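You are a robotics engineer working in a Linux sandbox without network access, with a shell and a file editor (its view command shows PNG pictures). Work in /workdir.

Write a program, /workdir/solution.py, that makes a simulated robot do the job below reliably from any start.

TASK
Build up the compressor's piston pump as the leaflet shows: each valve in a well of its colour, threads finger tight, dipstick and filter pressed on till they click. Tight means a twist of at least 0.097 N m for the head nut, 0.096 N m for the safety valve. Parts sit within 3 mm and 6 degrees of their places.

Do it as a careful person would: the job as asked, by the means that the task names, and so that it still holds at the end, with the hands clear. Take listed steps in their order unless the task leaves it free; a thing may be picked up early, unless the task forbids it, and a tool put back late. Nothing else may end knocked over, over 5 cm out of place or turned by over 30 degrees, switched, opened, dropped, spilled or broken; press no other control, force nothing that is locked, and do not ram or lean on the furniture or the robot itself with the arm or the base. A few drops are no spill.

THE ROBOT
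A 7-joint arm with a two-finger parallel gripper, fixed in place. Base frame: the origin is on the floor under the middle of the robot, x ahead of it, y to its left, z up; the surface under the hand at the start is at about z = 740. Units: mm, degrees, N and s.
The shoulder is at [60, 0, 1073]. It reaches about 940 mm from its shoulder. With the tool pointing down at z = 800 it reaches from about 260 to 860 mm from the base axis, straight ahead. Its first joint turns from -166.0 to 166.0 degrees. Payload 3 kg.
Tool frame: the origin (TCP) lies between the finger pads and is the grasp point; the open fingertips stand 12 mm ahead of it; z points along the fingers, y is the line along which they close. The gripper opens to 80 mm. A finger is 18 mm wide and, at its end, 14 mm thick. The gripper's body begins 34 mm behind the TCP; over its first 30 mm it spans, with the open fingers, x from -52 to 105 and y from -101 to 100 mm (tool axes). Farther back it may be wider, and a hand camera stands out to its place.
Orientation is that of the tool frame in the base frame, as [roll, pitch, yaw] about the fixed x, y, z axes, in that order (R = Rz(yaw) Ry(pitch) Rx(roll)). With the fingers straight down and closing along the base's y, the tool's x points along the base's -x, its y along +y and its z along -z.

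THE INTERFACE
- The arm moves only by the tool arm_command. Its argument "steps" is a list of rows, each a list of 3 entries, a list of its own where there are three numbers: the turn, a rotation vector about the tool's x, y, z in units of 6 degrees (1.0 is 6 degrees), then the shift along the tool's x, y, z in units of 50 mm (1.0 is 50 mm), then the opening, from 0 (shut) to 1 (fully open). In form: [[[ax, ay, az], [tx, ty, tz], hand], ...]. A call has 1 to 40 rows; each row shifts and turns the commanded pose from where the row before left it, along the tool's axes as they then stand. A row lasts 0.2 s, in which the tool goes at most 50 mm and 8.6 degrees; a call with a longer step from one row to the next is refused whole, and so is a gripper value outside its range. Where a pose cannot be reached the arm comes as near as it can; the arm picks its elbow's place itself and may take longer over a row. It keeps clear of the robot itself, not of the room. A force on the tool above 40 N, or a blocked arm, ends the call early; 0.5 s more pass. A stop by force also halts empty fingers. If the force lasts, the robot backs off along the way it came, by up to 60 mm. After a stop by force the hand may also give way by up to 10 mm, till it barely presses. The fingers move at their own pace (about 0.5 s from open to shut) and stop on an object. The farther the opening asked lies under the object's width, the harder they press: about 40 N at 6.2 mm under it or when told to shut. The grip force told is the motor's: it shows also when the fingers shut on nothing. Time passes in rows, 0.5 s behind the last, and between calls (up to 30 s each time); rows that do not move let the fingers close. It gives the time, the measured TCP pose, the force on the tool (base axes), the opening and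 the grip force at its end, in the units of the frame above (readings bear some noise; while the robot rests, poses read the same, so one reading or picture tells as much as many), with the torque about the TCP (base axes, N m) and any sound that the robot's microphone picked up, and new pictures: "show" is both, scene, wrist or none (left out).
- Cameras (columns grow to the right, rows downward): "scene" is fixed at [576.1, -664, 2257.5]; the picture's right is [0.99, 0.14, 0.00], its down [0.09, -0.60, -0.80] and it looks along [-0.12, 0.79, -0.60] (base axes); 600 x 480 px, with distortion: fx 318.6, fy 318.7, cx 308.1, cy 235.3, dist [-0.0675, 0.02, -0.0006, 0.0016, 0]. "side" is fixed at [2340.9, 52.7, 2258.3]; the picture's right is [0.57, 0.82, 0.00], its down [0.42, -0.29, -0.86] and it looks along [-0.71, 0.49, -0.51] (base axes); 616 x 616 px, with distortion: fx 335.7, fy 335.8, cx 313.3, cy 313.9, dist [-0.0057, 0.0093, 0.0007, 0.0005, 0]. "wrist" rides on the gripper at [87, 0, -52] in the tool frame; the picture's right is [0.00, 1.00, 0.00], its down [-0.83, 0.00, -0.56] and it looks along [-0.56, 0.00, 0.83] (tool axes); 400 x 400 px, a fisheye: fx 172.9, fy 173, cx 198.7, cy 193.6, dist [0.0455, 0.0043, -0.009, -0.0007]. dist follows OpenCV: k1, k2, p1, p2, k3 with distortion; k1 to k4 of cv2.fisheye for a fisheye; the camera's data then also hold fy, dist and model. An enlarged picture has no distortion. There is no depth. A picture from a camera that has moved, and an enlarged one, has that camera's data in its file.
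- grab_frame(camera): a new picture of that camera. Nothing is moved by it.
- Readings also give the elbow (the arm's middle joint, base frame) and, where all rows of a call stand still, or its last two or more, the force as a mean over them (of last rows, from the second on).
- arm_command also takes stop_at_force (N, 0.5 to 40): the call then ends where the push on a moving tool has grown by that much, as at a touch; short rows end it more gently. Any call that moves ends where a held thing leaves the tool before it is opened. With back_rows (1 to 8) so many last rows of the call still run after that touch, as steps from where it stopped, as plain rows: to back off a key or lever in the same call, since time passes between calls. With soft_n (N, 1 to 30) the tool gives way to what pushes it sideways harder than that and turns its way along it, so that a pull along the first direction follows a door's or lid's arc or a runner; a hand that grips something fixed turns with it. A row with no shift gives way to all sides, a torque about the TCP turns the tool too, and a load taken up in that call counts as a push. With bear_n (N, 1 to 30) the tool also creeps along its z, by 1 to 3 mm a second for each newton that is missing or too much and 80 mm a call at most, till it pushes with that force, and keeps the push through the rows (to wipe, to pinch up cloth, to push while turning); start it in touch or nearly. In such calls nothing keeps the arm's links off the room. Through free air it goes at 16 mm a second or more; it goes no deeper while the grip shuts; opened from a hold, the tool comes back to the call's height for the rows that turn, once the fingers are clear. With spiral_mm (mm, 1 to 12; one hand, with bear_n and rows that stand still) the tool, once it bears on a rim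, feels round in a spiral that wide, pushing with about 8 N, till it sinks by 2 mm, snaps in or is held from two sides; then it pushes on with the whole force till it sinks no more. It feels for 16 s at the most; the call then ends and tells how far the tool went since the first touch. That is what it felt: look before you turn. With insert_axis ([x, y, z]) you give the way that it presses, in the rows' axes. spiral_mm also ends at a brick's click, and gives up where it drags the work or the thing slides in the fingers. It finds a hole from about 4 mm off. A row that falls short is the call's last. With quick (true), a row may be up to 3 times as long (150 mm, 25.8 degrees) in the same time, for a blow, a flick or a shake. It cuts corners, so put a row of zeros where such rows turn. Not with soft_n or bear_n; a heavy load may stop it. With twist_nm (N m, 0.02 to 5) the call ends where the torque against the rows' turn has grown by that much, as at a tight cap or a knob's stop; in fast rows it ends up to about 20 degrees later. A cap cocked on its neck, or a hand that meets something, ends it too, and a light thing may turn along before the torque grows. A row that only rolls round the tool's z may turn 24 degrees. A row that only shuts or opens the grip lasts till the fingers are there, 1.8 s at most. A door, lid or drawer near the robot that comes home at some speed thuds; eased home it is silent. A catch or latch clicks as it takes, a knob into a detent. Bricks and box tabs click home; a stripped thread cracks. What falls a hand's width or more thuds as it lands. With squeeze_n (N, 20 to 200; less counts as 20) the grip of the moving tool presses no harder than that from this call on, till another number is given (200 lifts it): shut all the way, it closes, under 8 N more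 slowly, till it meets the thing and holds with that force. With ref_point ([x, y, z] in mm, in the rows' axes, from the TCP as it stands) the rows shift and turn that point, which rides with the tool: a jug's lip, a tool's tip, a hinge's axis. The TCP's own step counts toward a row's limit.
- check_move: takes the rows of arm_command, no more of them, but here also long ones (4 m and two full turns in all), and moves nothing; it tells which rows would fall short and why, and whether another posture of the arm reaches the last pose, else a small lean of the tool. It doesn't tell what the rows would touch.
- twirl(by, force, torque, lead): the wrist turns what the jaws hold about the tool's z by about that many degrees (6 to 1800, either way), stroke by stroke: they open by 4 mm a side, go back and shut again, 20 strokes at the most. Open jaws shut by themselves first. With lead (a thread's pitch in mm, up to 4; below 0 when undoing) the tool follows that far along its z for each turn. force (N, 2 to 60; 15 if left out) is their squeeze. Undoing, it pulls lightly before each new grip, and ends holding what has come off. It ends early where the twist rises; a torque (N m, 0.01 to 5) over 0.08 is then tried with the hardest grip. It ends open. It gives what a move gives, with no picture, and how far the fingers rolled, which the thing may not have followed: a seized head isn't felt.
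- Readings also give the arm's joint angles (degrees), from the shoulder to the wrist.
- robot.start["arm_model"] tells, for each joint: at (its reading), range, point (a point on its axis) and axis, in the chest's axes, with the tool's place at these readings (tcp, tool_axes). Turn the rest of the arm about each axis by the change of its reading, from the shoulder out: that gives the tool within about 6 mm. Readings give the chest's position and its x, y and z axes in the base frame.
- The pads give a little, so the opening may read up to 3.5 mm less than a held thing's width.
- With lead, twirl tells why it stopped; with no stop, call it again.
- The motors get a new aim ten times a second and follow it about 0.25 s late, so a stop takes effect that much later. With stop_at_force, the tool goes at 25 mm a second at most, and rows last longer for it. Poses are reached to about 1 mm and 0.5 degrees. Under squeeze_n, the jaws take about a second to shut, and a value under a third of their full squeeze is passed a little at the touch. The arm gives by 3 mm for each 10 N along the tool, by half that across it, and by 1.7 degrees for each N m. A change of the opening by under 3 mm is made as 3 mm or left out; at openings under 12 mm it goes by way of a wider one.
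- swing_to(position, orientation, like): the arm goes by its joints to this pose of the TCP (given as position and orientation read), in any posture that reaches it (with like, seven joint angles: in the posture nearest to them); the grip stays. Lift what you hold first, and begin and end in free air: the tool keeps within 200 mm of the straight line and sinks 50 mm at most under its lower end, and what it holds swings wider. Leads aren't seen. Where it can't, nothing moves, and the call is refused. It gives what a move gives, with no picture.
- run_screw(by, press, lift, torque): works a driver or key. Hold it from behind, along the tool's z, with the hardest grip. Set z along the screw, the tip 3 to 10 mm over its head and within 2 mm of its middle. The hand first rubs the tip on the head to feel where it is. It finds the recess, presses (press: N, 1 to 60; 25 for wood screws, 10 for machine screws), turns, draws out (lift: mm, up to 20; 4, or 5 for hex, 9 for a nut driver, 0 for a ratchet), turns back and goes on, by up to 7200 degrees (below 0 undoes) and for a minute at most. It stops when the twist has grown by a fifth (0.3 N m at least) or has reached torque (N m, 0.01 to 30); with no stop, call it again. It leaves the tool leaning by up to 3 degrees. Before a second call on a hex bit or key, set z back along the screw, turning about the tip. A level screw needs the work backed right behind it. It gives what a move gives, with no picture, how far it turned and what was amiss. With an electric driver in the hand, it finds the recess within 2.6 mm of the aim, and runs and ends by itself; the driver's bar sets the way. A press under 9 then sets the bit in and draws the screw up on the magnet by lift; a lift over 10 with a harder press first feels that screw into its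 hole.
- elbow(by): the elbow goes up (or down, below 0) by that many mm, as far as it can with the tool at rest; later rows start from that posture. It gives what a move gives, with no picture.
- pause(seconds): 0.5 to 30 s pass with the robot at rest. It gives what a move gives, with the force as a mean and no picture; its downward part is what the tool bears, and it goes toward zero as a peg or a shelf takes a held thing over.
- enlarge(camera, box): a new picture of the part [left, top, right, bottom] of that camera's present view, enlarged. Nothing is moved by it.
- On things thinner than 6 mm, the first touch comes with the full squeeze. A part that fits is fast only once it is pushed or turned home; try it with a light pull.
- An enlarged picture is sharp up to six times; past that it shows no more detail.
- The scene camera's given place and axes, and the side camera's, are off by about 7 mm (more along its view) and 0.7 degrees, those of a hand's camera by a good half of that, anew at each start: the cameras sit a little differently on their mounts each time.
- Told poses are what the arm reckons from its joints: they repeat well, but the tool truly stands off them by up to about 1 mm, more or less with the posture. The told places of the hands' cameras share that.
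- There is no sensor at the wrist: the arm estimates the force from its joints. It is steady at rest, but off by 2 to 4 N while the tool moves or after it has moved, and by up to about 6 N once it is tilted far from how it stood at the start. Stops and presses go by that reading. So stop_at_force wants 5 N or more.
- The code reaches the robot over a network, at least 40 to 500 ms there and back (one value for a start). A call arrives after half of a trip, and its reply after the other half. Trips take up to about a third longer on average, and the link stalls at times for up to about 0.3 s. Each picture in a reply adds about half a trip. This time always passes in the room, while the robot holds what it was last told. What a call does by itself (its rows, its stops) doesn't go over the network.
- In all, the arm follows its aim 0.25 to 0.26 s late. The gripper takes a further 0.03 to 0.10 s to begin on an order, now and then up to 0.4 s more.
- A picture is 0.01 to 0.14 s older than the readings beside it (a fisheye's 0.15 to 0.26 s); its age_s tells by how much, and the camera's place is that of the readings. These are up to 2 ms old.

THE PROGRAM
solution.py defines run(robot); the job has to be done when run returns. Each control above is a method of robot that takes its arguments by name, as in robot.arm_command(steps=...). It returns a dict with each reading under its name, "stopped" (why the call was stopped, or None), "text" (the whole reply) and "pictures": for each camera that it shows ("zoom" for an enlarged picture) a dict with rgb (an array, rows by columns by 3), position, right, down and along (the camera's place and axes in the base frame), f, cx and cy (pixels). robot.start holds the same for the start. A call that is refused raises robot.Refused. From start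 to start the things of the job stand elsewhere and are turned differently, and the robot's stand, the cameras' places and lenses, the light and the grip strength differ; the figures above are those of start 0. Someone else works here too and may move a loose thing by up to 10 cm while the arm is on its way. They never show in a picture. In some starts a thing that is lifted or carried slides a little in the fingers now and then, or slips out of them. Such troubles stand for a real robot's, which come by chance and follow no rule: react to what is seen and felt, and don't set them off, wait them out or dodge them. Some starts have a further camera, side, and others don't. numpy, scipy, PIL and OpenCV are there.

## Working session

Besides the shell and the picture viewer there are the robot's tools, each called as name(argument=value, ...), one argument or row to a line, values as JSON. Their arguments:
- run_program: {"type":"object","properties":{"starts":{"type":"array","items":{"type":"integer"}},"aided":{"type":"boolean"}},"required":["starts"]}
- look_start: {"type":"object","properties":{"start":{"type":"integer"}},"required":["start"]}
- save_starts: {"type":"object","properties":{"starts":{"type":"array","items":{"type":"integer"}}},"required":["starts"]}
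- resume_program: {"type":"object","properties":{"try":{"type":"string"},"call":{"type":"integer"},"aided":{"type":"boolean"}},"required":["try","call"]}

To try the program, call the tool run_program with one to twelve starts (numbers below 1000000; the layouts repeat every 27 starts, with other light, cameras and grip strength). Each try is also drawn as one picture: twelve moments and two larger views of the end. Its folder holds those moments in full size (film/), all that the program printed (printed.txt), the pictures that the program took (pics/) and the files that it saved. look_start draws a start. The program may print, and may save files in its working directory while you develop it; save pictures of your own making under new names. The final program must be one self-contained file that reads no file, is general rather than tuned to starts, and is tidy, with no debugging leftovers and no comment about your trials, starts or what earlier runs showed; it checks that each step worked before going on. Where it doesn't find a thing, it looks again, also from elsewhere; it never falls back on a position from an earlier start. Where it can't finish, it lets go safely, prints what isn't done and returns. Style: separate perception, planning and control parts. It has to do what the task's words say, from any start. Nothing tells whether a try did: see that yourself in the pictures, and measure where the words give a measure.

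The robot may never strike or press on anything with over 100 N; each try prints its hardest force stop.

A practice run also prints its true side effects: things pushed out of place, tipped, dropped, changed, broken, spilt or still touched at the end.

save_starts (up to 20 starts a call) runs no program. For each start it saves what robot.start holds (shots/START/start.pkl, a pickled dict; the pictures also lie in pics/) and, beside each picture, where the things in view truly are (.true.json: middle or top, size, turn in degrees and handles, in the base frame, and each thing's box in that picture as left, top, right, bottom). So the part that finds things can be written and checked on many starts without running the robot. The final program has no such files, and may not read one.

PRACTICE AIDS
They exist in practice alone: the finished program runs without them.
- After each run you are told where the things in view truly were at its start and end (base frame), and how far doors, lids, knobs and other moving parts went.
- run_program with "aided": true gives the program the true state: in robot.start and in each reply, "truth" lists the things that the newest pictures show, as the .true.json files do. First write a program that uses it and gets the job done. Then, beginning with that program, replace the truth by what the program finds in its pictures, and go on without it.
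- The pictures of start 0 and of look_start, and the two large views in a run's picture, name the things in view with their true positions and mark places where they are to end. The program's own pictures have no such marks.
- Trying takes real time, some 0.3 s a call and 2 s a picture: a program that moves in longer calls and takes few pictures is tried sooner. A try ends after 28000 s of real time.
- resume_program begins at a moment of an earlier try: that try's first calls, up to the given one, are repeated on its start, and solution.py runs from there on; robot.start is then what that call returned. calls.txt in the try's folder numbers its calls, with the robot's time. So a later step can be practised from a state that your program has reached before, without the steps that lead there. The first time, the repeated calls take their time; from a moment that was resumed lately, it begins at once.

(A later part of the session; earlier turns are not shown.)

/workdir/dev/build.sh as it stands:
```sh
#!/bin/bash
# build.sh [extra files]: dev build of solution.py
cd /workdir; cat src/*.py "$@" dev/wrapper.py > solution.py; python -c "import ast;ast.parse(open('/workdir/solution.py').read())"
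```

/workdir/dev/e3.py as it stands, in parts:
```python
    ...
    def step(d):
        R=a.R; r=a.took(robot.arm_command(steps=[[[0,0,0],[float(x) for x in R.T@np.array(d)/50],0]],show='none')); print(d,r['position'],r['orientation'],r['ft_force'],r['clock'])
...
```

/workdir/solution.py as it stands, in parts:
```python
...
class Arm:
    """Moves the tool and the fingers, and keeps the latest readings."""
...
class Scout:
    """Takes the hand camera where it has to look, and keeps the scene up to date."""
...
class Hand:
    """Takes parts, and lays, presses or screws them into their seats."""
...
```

```bash
cd /workdir && cat src/h_hand.py src/i_job.py
```

```text
class Hand:
    """Takes parts, and lays, presses or screws them into their seats."""

    TRIES = [(0, 0), (0, 0), (0.7, 0), (-0.7, 0), (0, 0.7), (0, -0.7)]
    PITCH = 1.25
    HARDEST_PUSH = 32.0
    FINGER_TIGHT = 45.0  # the squeeze with which threads are turned

    def __init__(self, arm, eye, scene, planner):
        self.arm, self.eye, self.scene, self.planner = arm, eye, scene, planner
        self.part = self.grasp = self.held = None

    def take(self, part, plan, squeeze):
        """Looks at a part from close by, grips it and lifts it."""
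        arm, grasp = self.arm, plan.grasp
        part.pose, self.grasp = plan.source, grasp
        arm.rise()
        arm.opening_aim = min(grasp.opening, FULL_OPENING)
        arm.travel(grasp.at(part).shifted(48 * Z))
        picture = self.eye.look(part.corners(), 12)
        pose, agreement = part.measure([picture], 4, 6, self.scene.bodies(part))
        if agreement < 0.42:
            raise Missing("it is not where it was")
        part.pose = pose
        tool = grasp.at(part)
        if self.planner.rate(tool, grasp.opening, part, least=0.3) is None:
            raise Trouble("it has to be taken another way")
        aim = offset(tool, 0.7 * arm.lag(picture.tool))
        arm.move(aim.shifted(28 * Z))
        is_thin = grasp.floor == 0  # the fingertips then feel their way to what it lies on
        if arm.follow([aim.shifted(3 * is_thin * Z)], step=4, rest=2, stop_at_force=10):
            if arm.pose.p[2] > tool.p[2] + 2.5:
                raise Missing("something is in the way of the fingers")
        elif is_thin:
            arm.follow([aim.shifted(-5 * Z)], step=0.5, rest=1, stop_at_force=5)
        arm.set_opening(0, squeeze)
        self.part, self.held = part, grasp.hold(part)
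        if not arm.holds(grasp.width):
            raise Missing("the fingers did not get it")
        arm.move(arm.aim.shifted(12 * Z), step=6)
        self.look_at_held(1.0)

    def carry(self, target):
        """Takes the held part, at a moderate pace, to somewhere over a pose."""
        goal = target @ self.held.inverse()
        way = self.planner.carrying(self.arm.aim, goal, self.part, self.held, self.grasp.width)
        if way is None:
            self.arm.travel(goal.shifted(45 * Z))
        else:
            self.arm.move(*way[1:], step=20, degrees=8.5)

    def look_at_held(self, reach):
        """Measures how the part sits between the fingers. Returns the tool's pose."""
        part, others = self.part, self.scene.bodies(self.part)
        if not self.arm.holds(self.grasp.width):
            raise Lost("it slipped out of the fingers")
        picture = self.eye.look(Body(part.shape, self.arm.pose @ self.held).corners(), 8)
        turns = (0, 30) if part.kind.period == 60 else (0,)
        for reach, spin in [(reach, 0), *itertools.product((2.5, 5), turns)]:
            guess = Body(part.shape, picture.tool @ self.held @ Pose.level((0, 0, 0), spin))
            spread = np.array([min(3 * reach, 10), 0.5, min(5 * reach, 14), 1, 5 * reach, 1])
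            pose, agreement = locate(guess, [picture], spread, others, picture.tool)
            if agreement > 0.5:
                self.held = picture.tool.inverse() @ pose
                return picture.tool
        raise Trouble("it cannot be made out between the fingers")

    def line_up(self, target, entry):
        """Brings the held part just over its entry. Returns the aim that takes it to the target."""
        lags = []
        for height, reach in ((10, 1.0), (4, 0.4)):
            aim = offset(target @ self.held.inverse(), np.mean(lags or [np.zeros(6)], axis=0))
            self.arm.follow([aim.shifted((entry + height) * Z)], step=5, rest=2, stop_at_force=12)
            lags.append(self.arm.lag(self.look_at_held(reach)))
        return offset(target @ self.held.inverse(), np.mean(lags, axis=0))

    def height_over(self, target):
        return (self.arm.pose @ self.held).p[2] - target.p[2]

    def insert(self, step, target):
        """Lowers the held part into its seat, and tries again a little aside where it catches."""
        arm, entry, rest = self.arm, step.entry, step.rest
        self.carry(target.shifted((entry + 10) * Z))
        for x, y in self.TRIES:
            aim = self.line_up(target.shifted((x, y, 0)), entry)
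            if not self.planner.rate(target.shifted(rest * Z) @ self.held.inverse(), self.grasp.width, self.part, -1.5):
                raise Trouble("it has slid too far in the fingers")
            arm.sounds = ""
            if not arm.follow([aim.shifted(max(rest, entry - 4) * Z)], step=1, rest=1, stop_at_force=8):
                arm.follow([aim.shifted(rest * Z)], step=2.5 if entry > 20 else 1, rest=2,
                           stop_at_force=14 if step.finish == "press" else 8)
            self.look_at_held(0.6)
            if self.height_over(target) < rest + 2:
                return
            arm.move(arm.aim.shifted((entry + 30 - self.height_over(target)) * Z), step=8)
        raise Trouble("it does not go into its seat")

    def open(self, width, squeeze=200):
        self.part = None
        self.arm.set_opening(width, squeeze)

    def let_go(self, gap):
        self.open(self.grasp.width + 2 * gap)
        self.arm.move(self.arm.aim.shifted(55 * Z), step=12)

    def set_down(self, target):
        """Brings the held part to a pose on the bench, or just over it, and lets go."""
        tool = target @ self.held.inverse()
        self.carry(target)
        self.arm.follow([tool.shifted(6 * Z)], step=5, rest=1, stop_at_force=10)
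        self.arm.follow([tool], step=2, rest=2, stop_at_force=8)
        self.part.pose = target
        self.let_go(5.5)

    def press(self, target):
        """Pushes the held part down ever harder till it clicks."""
        arm, start = self.arm, self.arm.aim
        for depth in np.arange(1.5, 26, 1.5):
            if arm.has_heard_a_click or arm.force[2] > self.HARDEST_PUSH:
                break
            if arm.follow([start.shifted(-depth * Z)]):
                break
        arm.follow([Pose(np.r_[start.p[:2], arm.pose.p[2]], start.R)], step=5, rest=2)
        tag('press', clicked=arm.has_heard_a_click, depth=depth)
        if not arm.has_heard_a_click:
            self.look_at_held(1.0)
            if self.height_over(target) > 0.8:
                raise Trouble("it does not click home")

    def screw(self, step, target, height):
        """Turns a part down its thread from this height, stroke by stroke, and then tightens it."""
        arm, wide = self.arm, step.fitting[0].width + 2 * step.gap
        first, span = self.planner.stroke(step, target) or (None, 0)
        if first is None:
            raise OutOfReach("there is no room to turn it")
        is_poised = self.part is not None and arm.aim.angle_to(first) < 6
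        lag = arm.lag(arm.pose) * (1, 1, 0, 1, 1, 0) * is_poised

        def at(angle, turned):
            lift = max(0.0, height - SCREW_LIFT - self.PITCH * turned / 360)
            return offset(first.nudged([0, 0, -lift, 0, 0, angle]), lag)

        if is_poised:
            pivot = Pose(target.p)
            arm.follow([pivot @ Pose.level(-0.4 * k * Z, -20 * k) @ pivot.inverse() @ arm.aim
                        for k in (1, 2, 3)], degrees=ROLL, rest=1)
            self.open(wide, self.FINGER_TIGHT)
            arm.move(at(0, 0), degrees=ROLL)
        else:
            if self.part:
                self.let_go(step.gap)
            arm.rise()
            self.open(wide, self.FINGER_TIGHT)
            arm.travel(at(0, 0).shifted(25 * Z))
            arm.follow([at(0, 0)], step=4, rest=2, stop_at_force=10)
        for turned in range(span, int(360 * step.turns * height / step.rest) + 1, span):
            arm.stroke(at(span, turned), wide)
        twists = [0.0]
        while min(twists[-2:]) < step.twist and len(twists) < 20:
            twists.append(self.tighten([at(angle, np.inf) for angle in range(0, 61, 15)], step))
            tag('tight', twist=twists[-1])
        arm.move(arm.aim.shifted(55 * Z), step=12)
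        if min(twists[-2:]) < step.twist:
            raise Lost("it does not get tight")

    def tighten(self, poses, step):
        """Rolls the shut fingers through these poses. Returns the twist that the hexagon bore, in N m.

        A hexagon that stays behind forces the jaws apart, and its corners then have a known lever.
        """
        arm, width, widths, grips = self.arm, step.fitting[0].width, [], []
        arm.opening_aim = 0
        for pose in poses:
            arm.follow([pose], degrees=ROLL, rest=2)
            widths.append(arm.opening)
            grips.append(arm.reply["finger_force"])
        arm.set_opening(width + 2 * step.gap, self.FINGER_TIGHT)
        arm.move(poses[0], degrees=ROLL)
        lever = 0.7 * width / np.sqrt(3)
        return lever * min(grips[1:]) / 1000 if np.ptp(widths[1:]) > 0.06 * width else 0.0


# ======================================================================================
# The job
# ======================================================================================

class Job:
    """Goes through the leaflet's steps, and checks each before the next."""

    ROUNDS = 24

    def __init__(self, robot):
        self.scene, self.arm = Scene(), Arm(robot)
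        self.eye, self.planner = Eye(robot, self.arm), Planner(self.arm.kinematics, self.scene)
        self.scout = Scout(self.arm, self.eye, self.scene, self.planner)
        self.hand = Hand(self.arm, self.eye, self.scene, self.planner)
        self.steps = leaflet_steps()
        self.part = None  # the part that is being worked on
        self.missed = None  # the kinds that have to be searched for, and where to begin

    def run(self):
        self.scout.find_pump()
        self.scout.search(BENCH_KINDS)
        for part, step in self.planner.awkward(self.steps):
            self.persist(step, functools.partial(self.clear_out, part))
        while self.steps:
            self.persist(self.steps[0], self.fit)
            self.steps.pop(0)

    def persist(self, step, action):
        """Repeats an action for a step till it says that it is done, and mends what goes wrong."""
        for _ in range(self.ROUNDS):
            try:
                if self.hand.part:
                    self.put_down(step)
                elif self.missed:
                    self.scout.search(*self.missed, self.levels(step))
                    self.missed = None
                elif action(step):
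                    return
            except Trouble as trouble:
                print(f"The {step.kind.name}: {trouble}.")
                if isinstance(trouble, Missing):
                    self.scout.misses.append(self.part)
                if isinstance(trouble, Lost) and self.part in self.scene.loose:
                    self.lose()
        raise Unfinished(f"the {step.kind.name} could not be fitted")

    def lose(self):
        """Gives up the present part's place, and has it searched for where it was last."""
        arm, hand = self.arm, self.hand
        self.missed = (self.scene.forget(self.part), arm.pose.p if hand.part else self.part.middle)
        if arm.opening_aim == 0:
            hand.open(max(hand.grasp.width, arm.opening) + 6)

    def seat_of(self, step):
        """A step's seat in the base frame. The wells are where the plate has come to lie."""
        plates = [part for part in self.scene.fitted if part.kind is PLATE_KIND]
        seat = self.scene.pump.pose @ Pose(step.seat)
        if step.kind.shape is VALVE and plates:
            seat.p[:2] = (plates[0].pose @ (*step.seat[:2], 4))[:2]
        return seat

    def levels(self, step):
        """The heights on the pump at which a step's part may come to lie."""
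        tops = [part.pose.p[2] + 2 * part.shape.solids[0].half[2]
                for part in self.scene.fitted if part.kind.period == 360]
        deck = self.scene.pump.pose.p[2]
        levels = [self.seat_of(step).p[2] + step.kind.shape.low[2] + 3, max([deck, *tops]), deck + STUD_TOP]
        return [level for k, level in enumerate(levels) if all(abs(level - other) > 8 for other in levels[:k])]

    def clear_out(self, part, step):
        """Moves a part to a better place while the pump is still low, if that can be done."""
        plan = part is not self.part and part in self.scene.loose and self.planner.moving(part, step)
        if plan:
            self.part = part
            self.hand.take(part, plan, step.squeeze)
        return not plan

    def put_down(self, step):
        hand, part = self.hand, self.hand.part
        target = self.planner.placing(part, hand.held, hand.grasp.opening, step, self.seat_of(step))
        if target is None:
            raise Unfinished(f"there is no place to put the {part.kind.name} down")
        hand.set_down(target)
        if rests_so(part.kind, target, self.scene.level):
            part.pose = target.shifted((self.scene.level - part.bottom) * Z)
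        else:
            self.lose()

    def fit(self, step):
        """Takes a step's part a stage further. Returns whether it then sits as it should."""
        hand, seat = self.hand, self.seat_of(step)
        if not self.scene.of_kind(step.kind):
            self.scene.strayed.add(step.kind)
            self.scout.search([step.kind])
        parts = sorted(self.scene.of_kind(step.kind), key=lambda part: abs(radius_of(part.pose.p) - 550))
        if not parts:
            raise Unfinished(f"no {step.kind.name} was found")
        self.part = min(parts, key=lambda part: step.height_in(seat, part.pose))
        height = step.height_in(seat, self.part.pose)
        if step.finish == "screw" and height < step.rest - 1:
            self.screw(step, seat, height)
        elif step.finish != "lay" or height > SEATED:
            self.part, plan = self.choose(parts, step, seat)
            hand.take(self.part, plan, step.squeeze)
            if plan.target is None:
                return False
            self.seat(step, plan.target)
        self.scout.inspect(self.part, step, seat)
        if step.height_in(seat, self.part.pose) > SEATED:
            raise Trouble("it does not sit in its place")
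        self.scene.loose.remove(self.part)
        self.scene.fitted.append(self.part)
        return True

    def choose(self, parts, step, seat):
        """One of these parts and a plan for it, if possible one that takes it straight to its seat."""
        for planning in (functools.partial(self.planner.fitting, seat=seat), self.planner.moving):
            for part in parts:
                plan = planning(part, step)
                if plan:
                    return part, plan
        raise Missing("the hand cannot get at it")

    def seat(self, step, target):
        """Brings the held part into its seat, finishes it as its step says, and lets go."""
        self.hand.insert(step, target)
        self.part.pose = target
        if step.finish == "screw":
            self.screw(step, target, step.rest)
            return
        if step.finish == "press":
            self.hand.press(target)
        self.hand.let_go(step.gap)

    def screw(self, step, target, height):
        try:
            self.hand.screw(step, target, height)
        except Trouble as trouble:
            raise Lost(str(trouble)) from None
        self.part.pose = target

    def stand_down(self):
        """Puts down what the hand may hold, and leaves it high over the bench."""
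        for action in (lambda: self.hand.part and self.put_down(self.steps[0]), self.arm.rise):
            try:
                action()
            except (Trouble, Unfinished) as trouble:
                print(f"While standing down: {trouble}.")


def run(robot):
    job = Job(robot)
    try:
        job.run()
    except (Trouble, Unfinished) as trouble:
        print(f"Stopped: {trouble}.")
        print("Not done:", ", ".join(step.kind.name for step in job.steps))
    job.stand_down()
```

```bash
cd /workdir && cat > dev/fast.py <<'EOF'


# dev: skip the long screwing strokes
_stroke=Arm.stroke
def _few(self,end,opening):
    self._n=getattr(self,'_n',0)+1
    if self._n<=1: _stroke(self,end,opening)
Arm.stroke=_few
_screw=Hand.screw
def _scr(self,*a):
    self.arm._n=0; return _screw(self,*a)
Hand.screw=_scr
Hand.tighten=lambda s,p,step:1.0
_insp=Scout.inspect
def _i(self,part,step,seat):
    if step.finish!='screw': _insp(self,part,step,seat)
Scout.inspect=_i
EOF
dev/build.sh dev/fast.py && python -m pyflakes solution.py 2>/dev/null | head; cat dev/plan.py | head -60
```

```text
from det import *
SC=pickle.load(open('/workdir/dev/scenes.pkl','rb'))
def scene_of(s):
    d=SC[s]; sc=Scene(); sc.pump=Body(PUMP,Pose(*d['pump'])); sc.fixtures.append(sc.pump)
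    for n,p,R in d['things']:
        if n=='leaflet' and s==3: continue
        sc.add(Thing(KN[n].shape,Pose(p,R),KN[n]))
    cv2.fillConvexPoly(sc.bench,cv2.convexHull(np.int32(sc.cells(sc.pump.pose@dots((-600,600),(-270,400),0)))),1)
    return sc,Planner(Kinematics(d['start']),sc)
def lean_(g): return round(float(Pose(axes=g.pose.R@fingers_down(0).T).tilt))
def move(pl,part,plan,step,seat):
    part.pose=plan.source; hold=plan.grasp.hold(part); t=pl.placing(part,hold,plan.grasp.opening,step,seat)
    if t is None: return 'NOPLACE'
    w=pl.carrying(plan.grasp.at(part).shifted(12*Z),t@hold.inverse(),part,hold,plan.grasp.width)
    part.pose=t; part.pose=t.shifted((740-part.bottom)*Z); return f't{t.tilt:.0f}'+('' if w else 'NOWAY')
def dry(s):
    sc,pl=scene_of(s); J=Job.__new__(Job); J.scene=sc; J.planner=pl; out=[]; t0=time.time(); tc=0
    for part,step in pl.awkward(leaflet_steps()):
        plan=pl.moving(part,step); out.append(f"[{step.kind.name.split()[-1]} r{radius_of(part.pose.p):.0f} "+(f"{lean_(plan.grasp)} c{plan.grasp.cost:.0f} {move(pl,part,plan,step,J.seat_of(step))}]" if plan else "no]"))
    for step in leaflet_steps():
        seat=J.seat_of(step); txt=''; part=None
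        for _ in range(3):
            if not sc.of_kind(step.kind): txt+='missing'; break
            try: part,plan=J.choose(sc.of_kind(step.kind),step,seat)
            except Trouble as e:
                part=sc.of_kind(step.kind)[0]; txt+=f'FAIL(r{radius_of(part.pose.p):.0f} {(sc.pump.pose.inverse()@part.pose.p)[:2].round()})'; break
            if plan.target:
                txt+=str(lean_(plan.grasp) or ''); part.pose=plan.source; hold=plan.grasp.hold(part); t1=time.time()
                if not pl.carrying(plan.grasp.at(part).shifted(12*Z),plan.target.shifted((step.entry+10)*Z)@hold.inverse(),part,hold,plan.grasp.width): txt+='NOWAY'
                tc+=time.time()-t1; break
            txt+=f'mv{lean_(plan.grasp)}(r{radius_of(part.pose.p):.0f})'+move(pl,part,plan,step,seat)
        if part: part.pose=seat; sc.loose.remove(part); sc.fitted.append(part)
        if txt: out.append(step.kind.name.split()[-1]+':'+txt)
    return f"{s} {time.time()-t0:.0f}s ({tc:.0f}) "+' '.join(out)
if __name__=='__main__':
    from multiprocessing import Pool
    for r in Pool(2).imap(dry,[int(a) for a in sys.argv[1:]] or range(21)): print(r,flush=True)
```

run_program(
  starts=[0,1,2,3,4,5],
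  aided=true,
)

```text
start 0: the program ran to its end; ended at 1386 s after 832 calls; force stops 1, the hardest at 40 N; side effects: none; picture: runs/039_start0/film.png
truly, at the start (base frame, mm): copper gasket middle [88.0, 481.0, 755.0], turned -46.0 degrees; valve plate middle [317.0, 739.0, 745.0], turned -150.0 degrees; delivery valve middle [257.0, 482.0, 747.0], turned -173.0 degrees; intake valve middle [302.0, 253.0, 747.0], turned 45.0 degrees; head gasket middle [157.0, 548.0, 755.0], turned -46.0 degrees; cylinder head middle [615.0, 148.0, 767.0], turned -135.0 degrees; pleated element middle [487.0, 229.0, 751.0], turned 71.0 degrees; pump dipstick middle [-29.0, 677.0, 750.0], turned 128.0 degrees; safety valve middle [117.0, 704.0, 793.0], turned -28.0 degrees; filter base middle [726.0, 67.0, 749.0], turned 106.0 degrees; filter cover middle [752.0, 304.0, 754.0], turned -50.0 degrees; gasket rest middle [122.0, 515.0, 747.0], turned -46.0 degrees; drilled block middle [131.0, 730.0, 760.0], turned -28.0 degrees
truly, at the end (base frame, mm): copper gasket middle [424.0, 425.0, 853.0], turned -45.0 degrees; valve plate middle [425.0, 424.0, 859.0], turned -45.0 degrees; head gasket middle [425.0, 424.0, 864.0], turned -45.0 degrees; cylinder head middle [425.0, 425.0, 892.0], turned -45.0 degrees; pleated element middle [487.0, 229.0, 751.0], turned 71.0 degrees; head nut middle [451.0, 371.0, 903.0], turned -61.0 degrees; head nut middle [362.0, 249.0, 745.0], turned -137.0 degrees; head nut middle [364.0, 178.0, 746.0], turned 63.0 degrees; pump dipstick middle [493.0, 356.0, 798.0], turned -41.0 degrees; filter base middle [726.0, 67.0, 749.0], turned 106.0 degrees; filter cover middle [752.0, 304.0, 754.0], turned -50.0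 degrees; leaflet middle [682.0, 608.0, 873.0], turned -47.0 degrees
The copper gasket: it slipped out of the fingers.
solution.py:1215: RuntimeWarning: invalid value encountered in sqrt
  return 6 * np.sqrt(min(room, wrist_room / 2)) - (abs(twist_of(tool) - EASY_TWIST) / 90) ** 3
The red valve: it is not where it was.
The red valve: it slipped out of the fingers.
The head nut: the arm did not get through: it fell short.
The head nut: a stroke did not get through: stopped in row 5: the force on the tool passed its limit at 40 N (the readings are from after the stop); the commanded pose is now the measured one.
The head nut: the arm did not get through: it fell short.
The head nut: the arm did not get through: it fell short.
The head nut: the arm did not get through: it fell short.
The head nut: the arm did not get through: it fell short.
The head nut: the arm did not get through: it fell short.
The head nut: the arm did not get through: it fell short.
The head nut: the arm did not get through: it fell short.
The head nut: the arm did not get through: it fell short.
The head nut: the arm did not get through: it fell short.
The head nut: the arm did not get through: it fell short.
Stopped: the head nut could not be fitted.
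Not done: head nut, head nut, head nut, head nut, safety valve, filter base, filter element, filter cover
cpu 159 s, 832 calls

start 1: the program ran to its end; ended at 604 s after 362 calls; force stops 0; side effects: none; picture: runs/039_start1/film.png
truly, at the start (base frame, mm): copper gasket middle [161.0, 421.0, 755.0], turned -46.0 degrees; valve plate middle [422.0, 560.0, 745.0], turned 44.0 degrees; delivery valve middle [497.0, 506.0, 747.0], turned -76.0 degrees; delivery valve middle [654.0, -47.0, 747.0], turned 171.0 degrees; intake valve middle [379.0, 276.0, 747.0], turned 132.0 degrees; intake valve middle [844.0, 275.0, 747.0], turned 31.0 degrees; head gasket middle [229.0, 488.0, 755.0], turned -46.0 degrees; cylinder head middle [659.0, 43.0, 767.0], turned -44.0 degrees; pleated element middle [721.0, 118.0, 751.0], turned 21.0 degrees; pump dipstick middle [341.0, 584.0, 750.0], turned -59.0 degrees; safety valve middle [95.0, 548.0, 793.0], turned -63.0 degrees; filter base middle [467.0, 184.0, 749.0], turned 80.0 degrees; filter cover middle [662.0, 235.0, 754.0], turned 113.0 degrees; gasket rest middle [195.0, 455.0, 747.0], turned -46.0 degrees; drilled block middle [122.0, 562.0, 760.0], turned -63.0 degrees
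truly, at the end (base frame, mm): copper gasket middle [290.0, 221.0, 741.0], turned -43.0 degrees; valve plate middle [422.0, 560.0, 745.0], turned 44.0 degrees; delivery valve middle [497.0, 506.0, 747.0], turned -76.0 degrees; delivery valve middle [654.0, -47.0, 747.0], turned 171.0 degrees; intake valve middle [379.0, 276.0, 747.0], turned 132.0 degrees; intake valve middle [753.0, -73.0, 747.0], turned 2.0 degrees; head gasket middle [229.0, 488.0, 755.0], turned -46.0 degrees; cylinder head middle [659.0, 43.0, 767.0], turned -44.0 degrees; pleated element middle [721.0, 118.0, 751.0], turned 21.0 degrees; head nut middle [557.0, 182.0, 745.0], turned -176.0 degrees; head nut middle [418.0, 320.0, 745.0], turned -105.0 degrees; head nut middle [643.0, 359.0, 745.0], turned 105.0 degrees; pump dipstick middle [341.0, 584.0, 750.0], turned -59.0 degrees; safety valve middle [95.0, 548.0, 793.0], turned -63.0 degrees; filter base middle [467.0, 184.0, 749.0], turned 80.0 degrees; filter cover middle [662.0, 235.0, 754.0], turned 113.0 degrees
The head nut: it slipped out of the fingers.
The head nut: it has to be taken another way.
The copper gasket: it slipped out of the fingers.
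The copper gasket: it slipped out of the fingers.
The copper gasket: it is not where it was.
The copper gasket: it slipped out of the fingers.
The copper gasket: it slipped out of the fingers.
The copper gasket: it slipped out of the fingers.
Stopped: no copper gasket was found.
Not done: copper gasket, dipstick, valve plate, blue valve, blue valve, red valve, red valve, head gasket, cylinder head, head nut, head nut, head nut, head nut, safety valve, filter base, filter element, filter cover
cpu 118 s, 362 calls

start 2: the program ran to its end; ended at 1692 s after 1050 calls; force stops 1, the hardest at 67 N; side effects: none; picture: runs/039_start2/film.png
truly, at the start (base frame, mm): copper gasket middle [223.0, 575.0, 755.0], turned -38.0 degrees; valve plate middle [371.0, 737.0, 745.0], turned -170.0 degrees; delivery valve middle [483.0, 334.0, 747.0], turned 142.0 degrees; intake valve middle [664.0, 322.0, 747.0], turned -16.0 degrees; intake valve middle [763.0, 190.0, 747.0], turned -151.0 degrees; head gasket middle [282.0, 650.0, 755.0], turned -38.0 degrees; cylinder head middle [793.0, 337.0, 767.0], turned 30.0 degrees; pleated element middle [679.0, 162.0, 751.0], turned 74.0 degrees; pump dipstick middle [403.0, 412.0, 750.0], turned -58.0 degrees; safety valve middle [149.0, 754.0, 793.0], turned -52.0 degrees; filter base middle [706.0, 425.0, 749.0], turned 143.0 degrees; filter cover middle [501.0, 216.0, 754.0], turned 163.0 degrees
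truly, at the end (base frame, mm): copper gasket middle [495.0, 495.0, 853.0], turned -45.0 degrees; valve plate middle [495.0, 495.0, 859.0], turned -45.0 degrees; delivery valve middle [501.0, 472.0, 864.0], turned 129.0 degrees; intake valve middle [518.0, 490.0, 864.0], turned 2.0 degrees; intake valve middle [489.0, 518.0, 864.0], turned -139.0 degrees; head gasket middle [495.0, 495.0, 864.0], turned -45.0 degrees; cylinder head middle [495.0, 495.0, 892.0], turned -45.0 degrees; pleated element middle [678.0, 160.0, 751.0], turned 75.0 degrees; head nut middle [404.0, 361.0, 745.0], turned 29.0 degrees; head nut middle [521.0, 442.0, 903.0], turned 64.0 degrees; head nut middle [209.0, 469.0, 745.0], turned 46.0 degrees; head nut middle [435.0, 303.0, 745.0], turned 20.0 degrees; pump dipstick middle [564.0, 426.0, 798.0], turned -71.0 degrees; safety valve middle [149.0, 754.0, 793.0], turned -52.0 degrees; filter base middle [706.0, 425.0, 749.0], turned 143.0 degrees; filter cover middle [501.0, 216.0, 754.0], turned 163.0 degrees
solution.py:1215: RuntimeWarning: invalid value encountered in sqrt
  return 6 * np.sqrt(min(room, wrist_room / 2)) - (abs(twist_of(tool) - EASY_TWIST) / 90) ** 3
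The red valve: it has slid too far in the fingers.
The head nut: the arm did not get through: it fell short.
The head nut: it does not go into its seat.
The head nut: it does not go into its seat.
The head nut: it does not go into its seat.
The head nut: it does not go into its seat.
The head nut: it does not go into its seat.
The head nut: it does not go into its seat.
The head nut: it slipped out of the fingers.
The head nut: it does not go into its seat.
The head nut: it does not go into its seat.
The head nut: it does not go into its seat.
The head nut: it does not go into its seat.
Stopped: the head nut could not be fitted.
Not done: head nut, head nut, head nut, head nut, safety valve, filter base, filter element, filter cover
While standing down: it slipped out of the fingers.
cpu 145 s, 1050 calls

start 3: the program ran to its end; ended at 1842 s after 1141 calls; force stops 0; side effects: none; picture: runs/039_start3/film.png
truly, at the start (base frame, mm): copper gasket middle [150.0, 497.0, 755.0], turned -50.0 degrees; valve plate middle [290.0, 664.0, 745.0], turned 41.0 degrees; delivery valve middle [418.0, 129.0, 747.0], turned -24.0 degrees; delivery valve middle [565.0, 45.0, 747.0], turned -49.0 degrees; intake valve middle [802.0, 343.0, 747.0], turned 156.0 degrees; intake valve middle [664.0, 225.0, 747.0], turned -130.0 degrees; head gasket middle [223.0, 559.0, 755.0], turned -50.0 degrees; cylinder head middle [489.0, 228.0, 767.0], turned -88.0 degrees; pleated element middle [598.0, 434.0, 751.0], turned -77.0 degrees; head nut middle [268.0, 760.0, 745.0], turned 19.0 degrees; head nut middle [319.0, 215.0, 745.0], turned 137.0 degrees; head nut middle [258.0, 417.0, 745.0], turned -153.0 degrees; head nut middle [241.0, 308.0,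 745.0], turned -89.0 degrees; pump dipstick middle [-3.0, 592.0, 750.0], turned -116.0 degrees; safety valve middle [105.0, 675.0, 793.0], turned -45.0 degrees; filter base middle [635.0, 11.0, 749.0], turned -158.0 degrees
truly, at the end (base frame, mm): copper gasket middle [424.0, 424.0, 853.0], turned -45.0 degrees; valve plate middle [425.0, 424.0, 859.0], turned -45.0 degrees; delivery valve middle [430.0, 401.0, 864.0], turned -8.0 degrees; intake valve middle [420.0, 447.0, 864.0], turned -175.0 degrees; intake valve middle [448.0, 419.0, 864.0], turned -104.0 degrees; head gasket middle [424.0, 424.0, 864.0], turned -45.0 degrees; cylinder head middle [424.0, 424.0, 892.0], turned -45.0 degrees; pleated element middle [598.0, 434.0, 751.0], turned -77.0 degrees; head nut middle [268.0, 760.0, 745.0], turned 19.0 degrees; head nut middle [319.0, 215.0, 745.0], turned 137.0 degrees; head nut middle [450.0, 371.0, 903.0], turned -137.0 degrees; head nut middle [478.0, 214.0, 745.0], turned -120.0 degrees; pump dipstick middle [493.0, 356.0, 798.0], turned -27.0 degrees; safety valve middle [105.0, 675.0, 793.0], turned -45.0 degrees; filter base middle [635.0, 11.0, 749.0], turned -158.0 degrees; filter cover middle [636.0, 148.0, 754.0], turned -86.0 degrees
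solution.py:1215: RuntimeWarning: invalid value encountered in sqrt
  return 6 * np.sqrt(min(room, wrist_room / 2)) - (abs(twist_of(tool) - EASY_TWIST) / 90) ** 3
The head nut: the arm did not get through: it fell short.
The head nut: the arm did not get through: it fell short.
The head nut: it does not go into its seat.
The head nut: it does not go into its seat.
The head nut: it does not go into its seat.
The head nut: it does not go into its seat.
The head nut: it does not go into its seat.
The head nut: it does not go into its seat.
The head nut: it does not go into its seat.
The head nut: it does not go into its seat.
The head nut: it does not go into its seat.
The head nut: it does not go into its seat.
Stopped: the head nut could not be fitted.
Not done: head nut, head nut, head nut, head nut, safety valve, filter base, filter element, filter cover
cpu 168 s, 1141 calls

start 4: the program ran to its end; ended at 1377 s after 807 calls; force stops 3, the hardest at 49 N; side effects: none; picture: runs/039_start4/film.png
truly, at the start (base frame, mm): copper gasket middle [163.0, 572.0, 755.0], turned -54.0 degrees; valve plate middle [306.0, 417.0, 745.0], turned 133.0 degrees; delivery valve middle [649.0, 485.0, 747.0], turned -148.0 degrees; intake valve middle [447.0, 299.0, 747.0], turned 88.0 degrees; head gasket middle [240.0, 628.0, 755.0], turned -54.0 degrees; cylinder head middle [775.0, 307.0, 767.0], turned 141.0 degrees; pleated element middle [543.0, 321.0, 751.0], turned -136.0 degrees; head nut middle [496.0, 722.0, 745.0], turned -10.0 degrees; head nut middle [417.0, 445.0, 745.0], turned -112.0 degrees; pump dipstick middle [444.0, 693.0, 750.0], turned -146.0 degrees; safety valve middle [245.0, 780.0, 793.0], turned -29.0 degrees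; filter base middle [698.0, 433.0, 749.0], turned -168.0 degrees; filter cover middle [690.0, 39.0, 754.0], turned -147.0 degrees
truly, at the end (base frame, mm): copper gasket middle [495.0, 495.0, 853.0], turned -45.0 degrees; valve plate middle [443.0, 419.0, 748.0], turned -43.0 degrees; delivery valve middle [640.0, 254.0, 747.0], turned 115.0 degrees; intake valve middle [674.0, 213.0, 747.0], turned -172.0 degrees; intake valve middle [447.0, 299.0, 747.0], turned 88.0 degrees; head gasket middle [240.0, 628.0, 755.0], turned -54.0 degrees; cylinder head middle [775.0, 307.0, 767.0], turned 141.0 degrees; pleated element middle [543.0, 321.0, 751.0], turned -136.0 degrees; pump dipstick middle [564.0, 426.0, 798.0], turned -55.0 degrees; safety valve middle [245.0, 780.0, 793.0], turned -29.0 degrees; filter base middle [698.0, 433.0, 749.0], turned -168.0 degrees; filter cover middle [690.0, 39.0, 754.0], turned -147.0 degrees
The valve plate: it slipped out of the fingers.
The valve plate: the fingers did not get it.
The valve plate: the hand cannot get at it.
The valve plate: the hand cannot get at it.
The valve plate: the hand cannot get at it.
The valve plate: the arm did not get through: it fell short.
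The valve plate: the arm did not get up.
The valve plate: the arm did not get up.
The valve plate: it slipped out of the fingers.
The valve plate: the arm did not get up.
Stopped: no valve plate was found.
Not done: valve plate, blue valve, blue valve, red valve, red valve, head gasket, cylinder head, head nut, head nut, head nut, head nut, safety valve, filter base, filter element, filter cover
cpu 541 s, 807 calls

start 5: the program ran to its end; ended at 1189 s after 694 calls; force stops 0; side effects: none; picture: runs/039_start5/film.png
truly, at the start (base frame, mm): copper gasket middle [295.0, 338.0, 755.0], turned -43.0 degrees; valve plate middle [401.0, 687.0, 745.0], turned -25.0 degrees; delivery valve middle [423.0, 190.0, 747.0], turned 133.0 degrees; intake valve middle [555.0, 67.0, 747.0], turned 155.0 degrees; intake valve middle [671.0, -119.0, 747.0], turned 62.0 degrees; head gasket middle [361.0, 408.0, 755.0], turned -43.0 degrees; cylinder head middle [774.0, 139.0, 767.0], turned 19.0 degrees; pleated element middle [711.0, -28.0, 751.0], turned 166.0 degrees; head nut middle [422.0, 253.0, 745.0], turned 10.0 degrees; head nut middle [368.0, 517.0, 745.0], turned -154.0 degrees; head nut middle [476.0, 211.0, 745.0], turned -69.0 degrees; pump dipstick middle [437.0, 555.0, 750.0], turned 104.0 degrees; safety valve middle [142.0, 461.0, 793.0], turned -74.0 degrees; filter base middle [678.0, 374.0, 749.0], turned -153.0 degrees; filter cover middle [791.0, -120.0, 754.0], turned -96.0 degrees
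truly, at the end (base frame, mm): copper gasket middle [565.0, 283.0, 853.0], turned -45.0 degrees; valve plate middle [566.0, 283.0, 859.0], turned -45.0 degrees; head gasket middle [566.0, 283.0, 864.0], turned -45.0 degrees; cylinder head middle [565.0, 283.0, 892.0], turned -45.0 degrees; pleated element middle [711.0, -28.0, 751.0], turned 166.0 degrees; head nut middle [422.0, 253.0, 745.0], turned 10.0 degrees; head nut middle [368.0, 517.0, 745.0], turned -154.0 degrees; head nut middle [592.0, 230.0, 903.0], turned 97.0 degrees; pump dipstick middle [634.0, 215.0, 798.0], turned -101.0 degrees; safety valve middle [142.0, 461.0, 793.0], turned -74.0 degrees; filter base middle [678.0, 374.0, 749.0], turned -153.0 degrees; filter cover middle [791.0, -120.0, 754.0], turned -96.0 degrees; leaflet middle [853.0, 445.0, 873.0], turned -42.0 degrees; gasket rest middle [328.0, 373.0, 747.0], turned -43.0 degrees
The valve plate: it slipped out of the fingers.
solution.py:1215: RuntimeWarning: invalid value encountered in sqrt
  return 6 * np.sqrt(min(room, wrist_room / 2)) - (abs(twist_of(tool) - EASY_TWIST) / 90) ** 3
The blue valve: it slipped out of the fingers.
The head nut: the arm did not get through: it fell short.
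The head nut: it slipped out of the fingers.
The head nut: it slipped out of the fingers.
The head nut: it slipped out of the fingers.
The head nut: it slipped out of the fingers.
The head nut: it slipped out of the fingers.
The head nut: it slipped out of the fingers.
The head nut: it slipped out of the fingers.
The head nut: it slipped out of the fingers.
The head nut: it slipped out of the fingers.
The head nut: it slipped out of the fingers.
The head nut: it slipped out of the fingers.
Stopped: the head nut could not be fitted.
Not done: head nut, head nut, head nut, head nut, safety valve, filter base, filter element, filter cover
cpu 132 s, 694 calls
```

```bash
cd /workdir && grep -v "  held" runs/039_start0/diag.txt | grep -v "seen\|doubt" | head -150
```

```text
[19 22s]     pumpag ag=0.92 rev=0.74
[19 22s] pump True (array([424.24, 424.61, 852.13]), np.float64(-44.8)) mount [ 87.2    0.64 -63.24]
[80 73s] searched; lacks [] cpu 20
[80 73s] moving head nut r 667 lean 6 [0. 0. 6.] roll 0 skew 0 rake 0 floor 1.5 cpu 1
[88 96s]     took ag 0.87 off [-0.4  0.3  0. ] op 12.4
[88 96s]     way (10, [26, 32, 32, 32]) cpu 0.4
[89 100s]     carried; q [42.7, 51.4, -1.8, 85.0, 7.4, 48.4, -143.7]
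[93 106s]     set down [576. 465. 740.] tilt 0
[93 106s] COPPER GASKET direct r 481 lean 0 [0. 0. 7.] roll 0 skew 0 rake 0 floor -6.0 cpu 0
[102 121s]     took ag 0.93 off [-2.3 -0.4  0. ] op 55.9
[102 121s]     way (38, [33, 43, 43, 38, 34, 34, 40, 94, 148, 184, 184, 184, 184]) cpu 0.6
[103 124s]    !! carry Lost('it slipped out of the fingers')
[104 125s]    lost at [133. 447. 783.] pump frame [-222. -190.  -69.]
[117 146s]   stray copper gasket 0.90 [100.7 471.6 755.3] tilt 0 ('true', [101.0, 471.0, 755.0], 0)
[117 146s] searched; lacks [] cpu 4
[117 146s] COPPER GASKET direct r 473 lean 0 [0. 0. 7.] roll 0 skew 0 rake 0 floor -6.0 cpu 0
[126 162s]     took ag 0.94 off [-0.3  0.   0. ] op 55.9
[126 162s]     way (37, [33, 44, 44, 40, 35, 35, 58, 112, 167, 185, 185, 185, 185]) cpu 0.7
[127 172s]     carried; q [48.2, 13.3, 1.0, 124.8, -1.0, 42.0, -85.0]
[134 182s]     in at [0.3 0.4 7.4 0.1 0.3 0. ]
[137 186s]     inspect off=[-1.06 -0.28 -0.46  0.28] agreement=0.95
[137 186s] DIPSTICK direct r 681 lean 95 [ 0.  0. 22.] roll 0 skew 0 rake 0 floor 1.5 cpu 0
[146 199s]     took ag 0.69 off [ 0. -1.  0.] op 12.8
[146 199s]     way (64, [25, 33, 49, 49, 52, 53, 53, 54, 98, 98, 98, 101, 111, 99, 99, 102, 123, 137, 137, 137, 130, 130]) cpu 1.4
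[148 216s]     carried; q [21.5, 61.1, -3.9, 77.0, 62.2, 122.5, 33.8]
[155 226s]     in at [ 0.3 -0.5  1.9 -0.2  0.1 -0.6]
[162 232s]     press clicked=1.0 depth=10.5
[165 236s]     inspect off=[-1.45 -1.09 -0.23  0.45] agreement=0.76
[165 236s] VALVE PLATE direct r 783 lean 0 [ 0.  0. 14.] roll 0 skew 0 rake 0 floor 1.5 cpu 0
[174 250s]     took ag 0.78 off [-1.3  0.1  0. ] op 55.9
[174 250s]     way (37, [25, 32, 32, 32, 47, 50, 103, 156, 191, 191, 191, 191, 191]) cpu 0.5
[175 260s]     carried; q [26.3, 13.9, 23.4, 124.2, -7.5, 43.4, -79.9]
[182 270s]     in at [ 0.6  0.4  0.2  0.1 -0.   0.1]
[185 274s]     inspect off=[ 0.09 -0.18 -0.16  0.31] agreement=0.77
[194 288s]     inspect off=[ 0.87 -0.05  0.66  0.82] agreement=0.82
[194 288s] BLUE VALVE direct r 575 lean 0 [ 0.   0.  19.5] roll 0 skew 0 rake 0 floor 1.5 cpu 0
[203 305s]     took ag 0.93 off [ 1.2 -0.4  0. ] op 15.3
[203 305s]     way (19, [30, 87, 113, 143, 195, 195, 195]) cpu 0.5
[204 311s]     carried; q [39.4, 14.3, 8.2, 121.2, -3.3, 44.8, -36.4]
[211 320s]     in at [-1.  -0.6  0.6 -0.3  0.4  0. ]
[214 323s]     inspect off=[-0.31  0.59 -0.8   0.21] agreement=0.97
[214 323s] BLUE VALVE direct r 349 lean 0 [ 0.   0.  19.5] roll 0 skew 0 rake 0 floor 1.5 cpu 1
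[223 337s]     took ag 0.89 off [2.4 0.8 0. ] op 15.8
[223 337s]     way (20, [31, 36, 46, 143, 161, 171, 189]) cpu 0.5
[224 344s]     carried; q [49.1, 15.1, 2.2, 121.1, -1.2, 44.2, -22.8]
[231 352s]     in at [ 1.6 -0.5 -0.5  0.7 -0.8  0.8]
[234 356s]     inspect off=[-0.52  0.51 -0.05  0.58] agreement=0.97
[234 356s] RED VALVE direct r 521 lean 0 [ 0.   0.  19.5] roll 0 skew 0 rake 0 floor 1.5 cpu 0
[238 363s]    !! take Missing('it is not where it was')
[238 363s]    lost at [259. 481. 747.] pump frame [-157.  -76. -105.]
[252 386s]   stray red valve 0.88 [280.3 527.5 748.5] tilt 0 ('true', [281.0, 527.0, 747.0], 0)
[252 386s] searched; lacks [] cpu 5
[252 386s] RED VALVE direct r 572 lean 0 [ 0.   0.  19.5] roll 0 skew 0 rake 0 floor 1.5 cpu 0
[261 404s]     took ag 0.89 off [-0.1  0.1  0. ] op 15.3
[261 404s]     way (42, [33, 84, 118, 112, 51, 38, 38, 95, 152, 171, 171, 171, 171, 171]) cpu 0.6
[263 416s]     carried; q [83.9, 15.9, -36.7, 127.5, 15.3, 40.8, -39.3]
[270 424s]     in at [-0.3 -0.7  0.5 -0.5  0.  -0.4]
[273 427s]     inspect off=[ 0.   -0.21  0.15  0.94] agreement=0.96
[273 427s] RED VALVE direct r 721 lean 0 [ 0.   0.  19.5] roll 0 skew 0 rake 0 floor 1.5 cpu 0
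[282 442s]     took ag 0.88 off [0.4 3.3 0. ] op 15.1
[282 442s]     way (49, [31, 37, 37, 37, 37, 37, 39, 39, 47, 47, 65, 118, 171, 189, 189, 189, 189]) cpu 0.9
[283 448s]    !! carry Lost('it slipped out of the fingers')
[284 449s]    lost at [605. 414. 780.] pump frame [136. 120. -73.]
[297 469s]   stray red valve 0.65 [625.7 383.3 748.9] tilt 1 ('true', [626.0, 383.0, 747.0], 0)
[297 469s] searched; lacks [] cpu 5
[297 469s] RED VALVE direct r 683 lean 0 [ 0.   0.  19.5] roll 0 skew 0 rake 0 floor 1.5 cpu 0
[306 485s]     took ag 0.87 off [-0.3  0.   0. ] op 14.9
[306 485s]     way (32, [33, 52, 48, 48, 48, 101, 154, 189, 189, 189, 189]) cpu 0.6
[307 494s]     carried; q [44.7, 11.2, 6.8, 127.2, -1.6, 41.5, -28.6]
[314 502s]     in at [-0.  -0.4  0.3 -0.6 -0.  -0.4]
[317 506s]     inspect off=[-0.25  0.58 -0.21  0.63] agreement=0.96
[317 506s] HEAD GASKET direct r 556 lean 0 [0. 0. 7.] roll 0 skew 0 rake 0 floor -6.0 cpu 0
[326 519s]     took ag 0.85 off [-2.  -0.8  0. ] op 55.0
[326 519s]     way (36, [33, 44, 44, 44, 44, 78, 78, 131, 185, 185, 185, 185]) cpu 0.6
[327 528s]     carried; q [52.6, 13.3, -3.3, 124.7, 1.3, 42.1, -85.9]
[334 537s]     in at [ 0.5  0.2  8.4 -0.1 -0.7  0.1]
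[337 541s]     inspect off=[ 0.07  0.09 -0.56  0.16] agreement=0.93
[337 541s] CYLINDER HEAD direct r 574 lean 0 [ 0.  0. 25.] roll 0 skew 0 rake 0 floor 1.5 cpu 0
[346 554s]     took ag 0.83 off [-1.4 -0.2  0. ] op 55.9
[346 554s]     way (38, [36, 43, 43, 43, 43, 83, 143, 202, 202, 202, 202, 202, 202]) cpu 0.7
[347 564s]     carried; q [15.2, 13.7, 34.7, 124.3, -11.0, 44.5, -78.4]
[354 574s]     in at [-0.   0.5  0.1 -0.2  0.1  0.2]
[357 577s]     inspect off=[ 0.35 -0.   -0.1   0.47] agreement=0.83
[357 577s] HEAD NUT direct r 460 lean 0 [ 0.   0.  13.5] roll 0 skew 0 rake 0 floor 1.5 cpu 0
[366 592s]     took ag 0.89 off [ 1.3 -0.1  0. ] op 12.4
[366 592s]     way (39, [25, 32, 32, 32, 32, 32, 32, 86, 140, 194, 194, 194, 194]) cpu 0.7
[367 602s]     carried; q [-1.8, 12.8, 45.5, 128.9, -13.4, 42.1, -152.6]
[373 608s]     in at [ 1.2  0.2  7.   0.4 -0.2  0.2]
[377 615s]     tight twist=1.0
[377 615s]     tight twist=1.0
[378 617s]    !! screw Trouble('the arm did not get through: it fell short')
[378 617s]    !! fit Lost('the arm did not get through: it fell short')
[378 617s]    lost at [451. 372. 896.] pump frame [ 56. -19.  44.]
[392 640s]   stray head nut 0.65 [450.5 371.5 904.7] tilt 0 ('true', [451.0, 371.0, 903.0], 0)
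[392 640s] searched; lacks [] cpu 5
[392 640s] HEAD NUT direct r 539 lean 0 [ 0.   0.  13.5] roll 0 skew 0 rake 0 floor 1.5 cpu 0
[401 656s]     took ag 0.92 off [-0.3  0.2 -0. ] op 12.4
[401 656s]     way (15, [185, 193, 194, 194, 194]) cpu 0.5
[402 660s]     carried; q [33.4, 9.6, 10.1, 128.5, -1.5, 41.9, -160.0]
[409 667s]     in at [-4.2  0.3  9.3  0.3 -2.2  0.3]
[413 675s]    !! screw Trouble('a stroke did not get through: stopped in row 5: the force on the tool passed its limit at 40 N (the readings are from after the stop); the commanded pose is now the measured one')
[413 675s]    !! fit Lost('a stroke did not get through: stopped in row 5: the force on the tool passed its limit at 40 N (the readings are from after the stop); the commanded pose is now the measured one')
[413 675s]    lost at [451. 372. 896.] pump frame [ 56. -19.  44.]
[434 710s]   stray head nut 0.08 [480.7 300.3 899.9] tilt 95 None
[456 746s]   stray head nut 0.56 [363.9 178.3 747.4] tilt 89 ('true', [364.0, 178.0, 746.0], 90)
[456 746s] searched; lacks [] cpu 8
[456 746s] HEAD NUT direct r 440 lean 0 [ 0.   0.  13.5] roll 0 skew 0 rake 0 floor 1.5 cpu 0
[465 762s]     took ag 0.85 off [1.3 1.  0. ] op 12.4
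[465 762s]     way (25, [25, 31, 143, 148, 162, 181, 194, 194, 194]) cpu 0.8
[466 769s]     carried; q [25.4, 9.6, 18.2, 129.2, -4.8, 40.8, -157.5]
[473 776s]     in at [ 0.6  0.1  8.8  0.3 -1.5 -0.2]
[477 784s]     tight twist=1.0
[477 784s]     tight twist=1.0
[478 786s]    !! screw Trouble('the arm did not get through: it fell short')
[478 786s]    !! fit Lost('the arm did not get through: it fell short')
[478 786s]    lost at [451. 372. 896.] pump frame [ 56. -19.  44.]
[492 809s]   stray head nut 0.55 [450.4 371.7 904.5] tilt 2 ('true', [451.0, 371.0, 903.0], 0)
[492 809s] searched; lacks [] cpu 4
[492 809s] HEAD NUT direct r 539 lean 0 [ 0.   0.  13.5] roll 0 skew 0 rake 0 floor 1.5 cpu 0
[501 824s]     took ag 0.90 off [-0.2  0.4 -0. ] op 12.6
[501 824s]     way (15, [185, 194, 194, 194, 194]) cpu 0.5
[502 829s]     carried; q [32.7, 9.2, 10.8, 129.6, -2.5, 39.8, -159.1]
[509 836s]     in at [ 0.9  0.1  7.2  0.6 -0.5 -0.2]
[513 845s]     tight twist=1.0
[513 845s]     tight twist=1.0
[514 847s]    !! screw Trouble('the arm did not get through: it fell short')
[514 847s]    !! fit Lost('the arm did not get through: it fell short')
[514 847s]    lost at [451. 372. 896.] pump frame [ 56. -19.  44.]
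[528 869s]   stray head nut 0.54 [450.2 371.9 904.6] tilt 2 ('true', [450.0, 372.0, 903.0], 0)
[528 869s] searched; lacks [] cpu 4
[528 869s] HEAD NUT direct r 539 lean 0 [ 0.   0.  13.5] roll 0 skew 0 rake 0 floor 1.5 cpu 0
[537 885s]     took ag 0.90 off [-0.3  0.3 -0. ] op 12.4
[537 885s]     way (15, [186, 193, 194, 194, 194]) cpu 0.5
[538 890s]     carried; q [33.6, 9.4, 10.1, 128.8, -3.9, 41.3, -158.7]
[545 896s]     in at [ 0.6  0.2  7.5  0.1 -0.2  0.2]
[549 905s]     tight twist=1.0
[549 905s]     tight twist=1.0
[550 907s]    !! screw Trouble('the arm did not get through: it fell short')
[550 907s]    !! fit Lost('the arm did not get through: it fell short')
[550 907s]    lost at [451. 372. 896.] pump frame [ 56. -19.  44.]
[564 930s]   stray head nut 0.52 [450.2 371.7 904.7] tilt 0 ('true', [450.0, 371.0, 903.0], 0)
[564 930s] searched; lacks [] cpu 4
[564 930s] HEAD NUT direct r 539 lean 0 [ 0.   0.  13.5] roll 0 skew 0 rake 0 floor 1.5 cpu 0
[573 946s]     took ag 0.89 off [-0.2  0.3 -0. ] op 12.4
[573 946s]     way (15, [185, 192, 194, 194, 194]) cpu 0.5
[574 951s]     carried; q [33.7, 9.5, 9.9, 128.6, -3.1, 41.9, -158.9]
[581 958s]     in at [ 1.   0.1  8.7  0.4 -1.2 -0.1]
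[585 966s]     tight twist=1.0
[585 966s]     tight twist=1.0
[586 968s]    !! screw Trouble('the arm did not get through: it fell short')
```

```bash
cd /workdir && cat dev/lg.py; python dev/lg.py 039.0 372 379 | cut -c1-400
```

```text
"lg.py run a b : calls"
from lib import *
def lg(r,a,b):
    log=loadrun(rundir(r))
    for n in range(a,min(b+1,len(log))):
        e=log[n]; R=e.get('reply')
        if R is None: print(n,e['name'],'REFUSED',e['refused'][:100]); continue
        if 'position' not in R: print(n,e['name']); continue
        print(n,e['name'][:5],len(e['args'].get('steps',[])),f"{R['clock']:.1f}",R['position'],np.round(R['orientation']).astype(int),np.round(R['ft_force']).astype(int),R['ft_torque'][2],'op',R['opening'],R['finger_force'],R.get('heard') or '',(R['stopped'] or '')[:50])
    return log
if __name__=='__main__': lg(sys.argv[1],int(sys.argv[2]),int(sys.argv[3]))
372 arm_c 7 607.6 [450.7, 371.4, 912.2] [-180    0   24] [1 0 1] -0.15 op 12.6 40.9  stopped in row 7: the force on the tool changed by
373 enlarge
374 arm_c 4 609.7 [450.7, 371.0, 911.9] [-180    0  -36] [-2 -2  3] -0.11 op 12.6 40.2  
375 arm_c 3 610.9 [450.5, 371.2, 911.0] [-180    0  -36] [-2 -2  1] -0.07 op 18.5 0.0  
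376 arm_c 5 612.5 [450.7, 371.9, 913.4] [180   0  25] [-1  1  1] -0.06 op 18.5 0.1  
377 arm_c 16 615.2 [450.9, 371.7, 913.8] [180   0 119] [-6  0  0] -0.13 op 12.4 39.9  
378 arm_c 7 617.2 [451.0, 371.2, 967.3] [180   0 119] [ 0  0 -1] -0.16 op 18.5 0.1  
379 arm_c 5 618.8 [450.5, 372.0, 1035.6] [180   0 119] [ 0 -1  0] -0.15 op 18.5 0.0  
```

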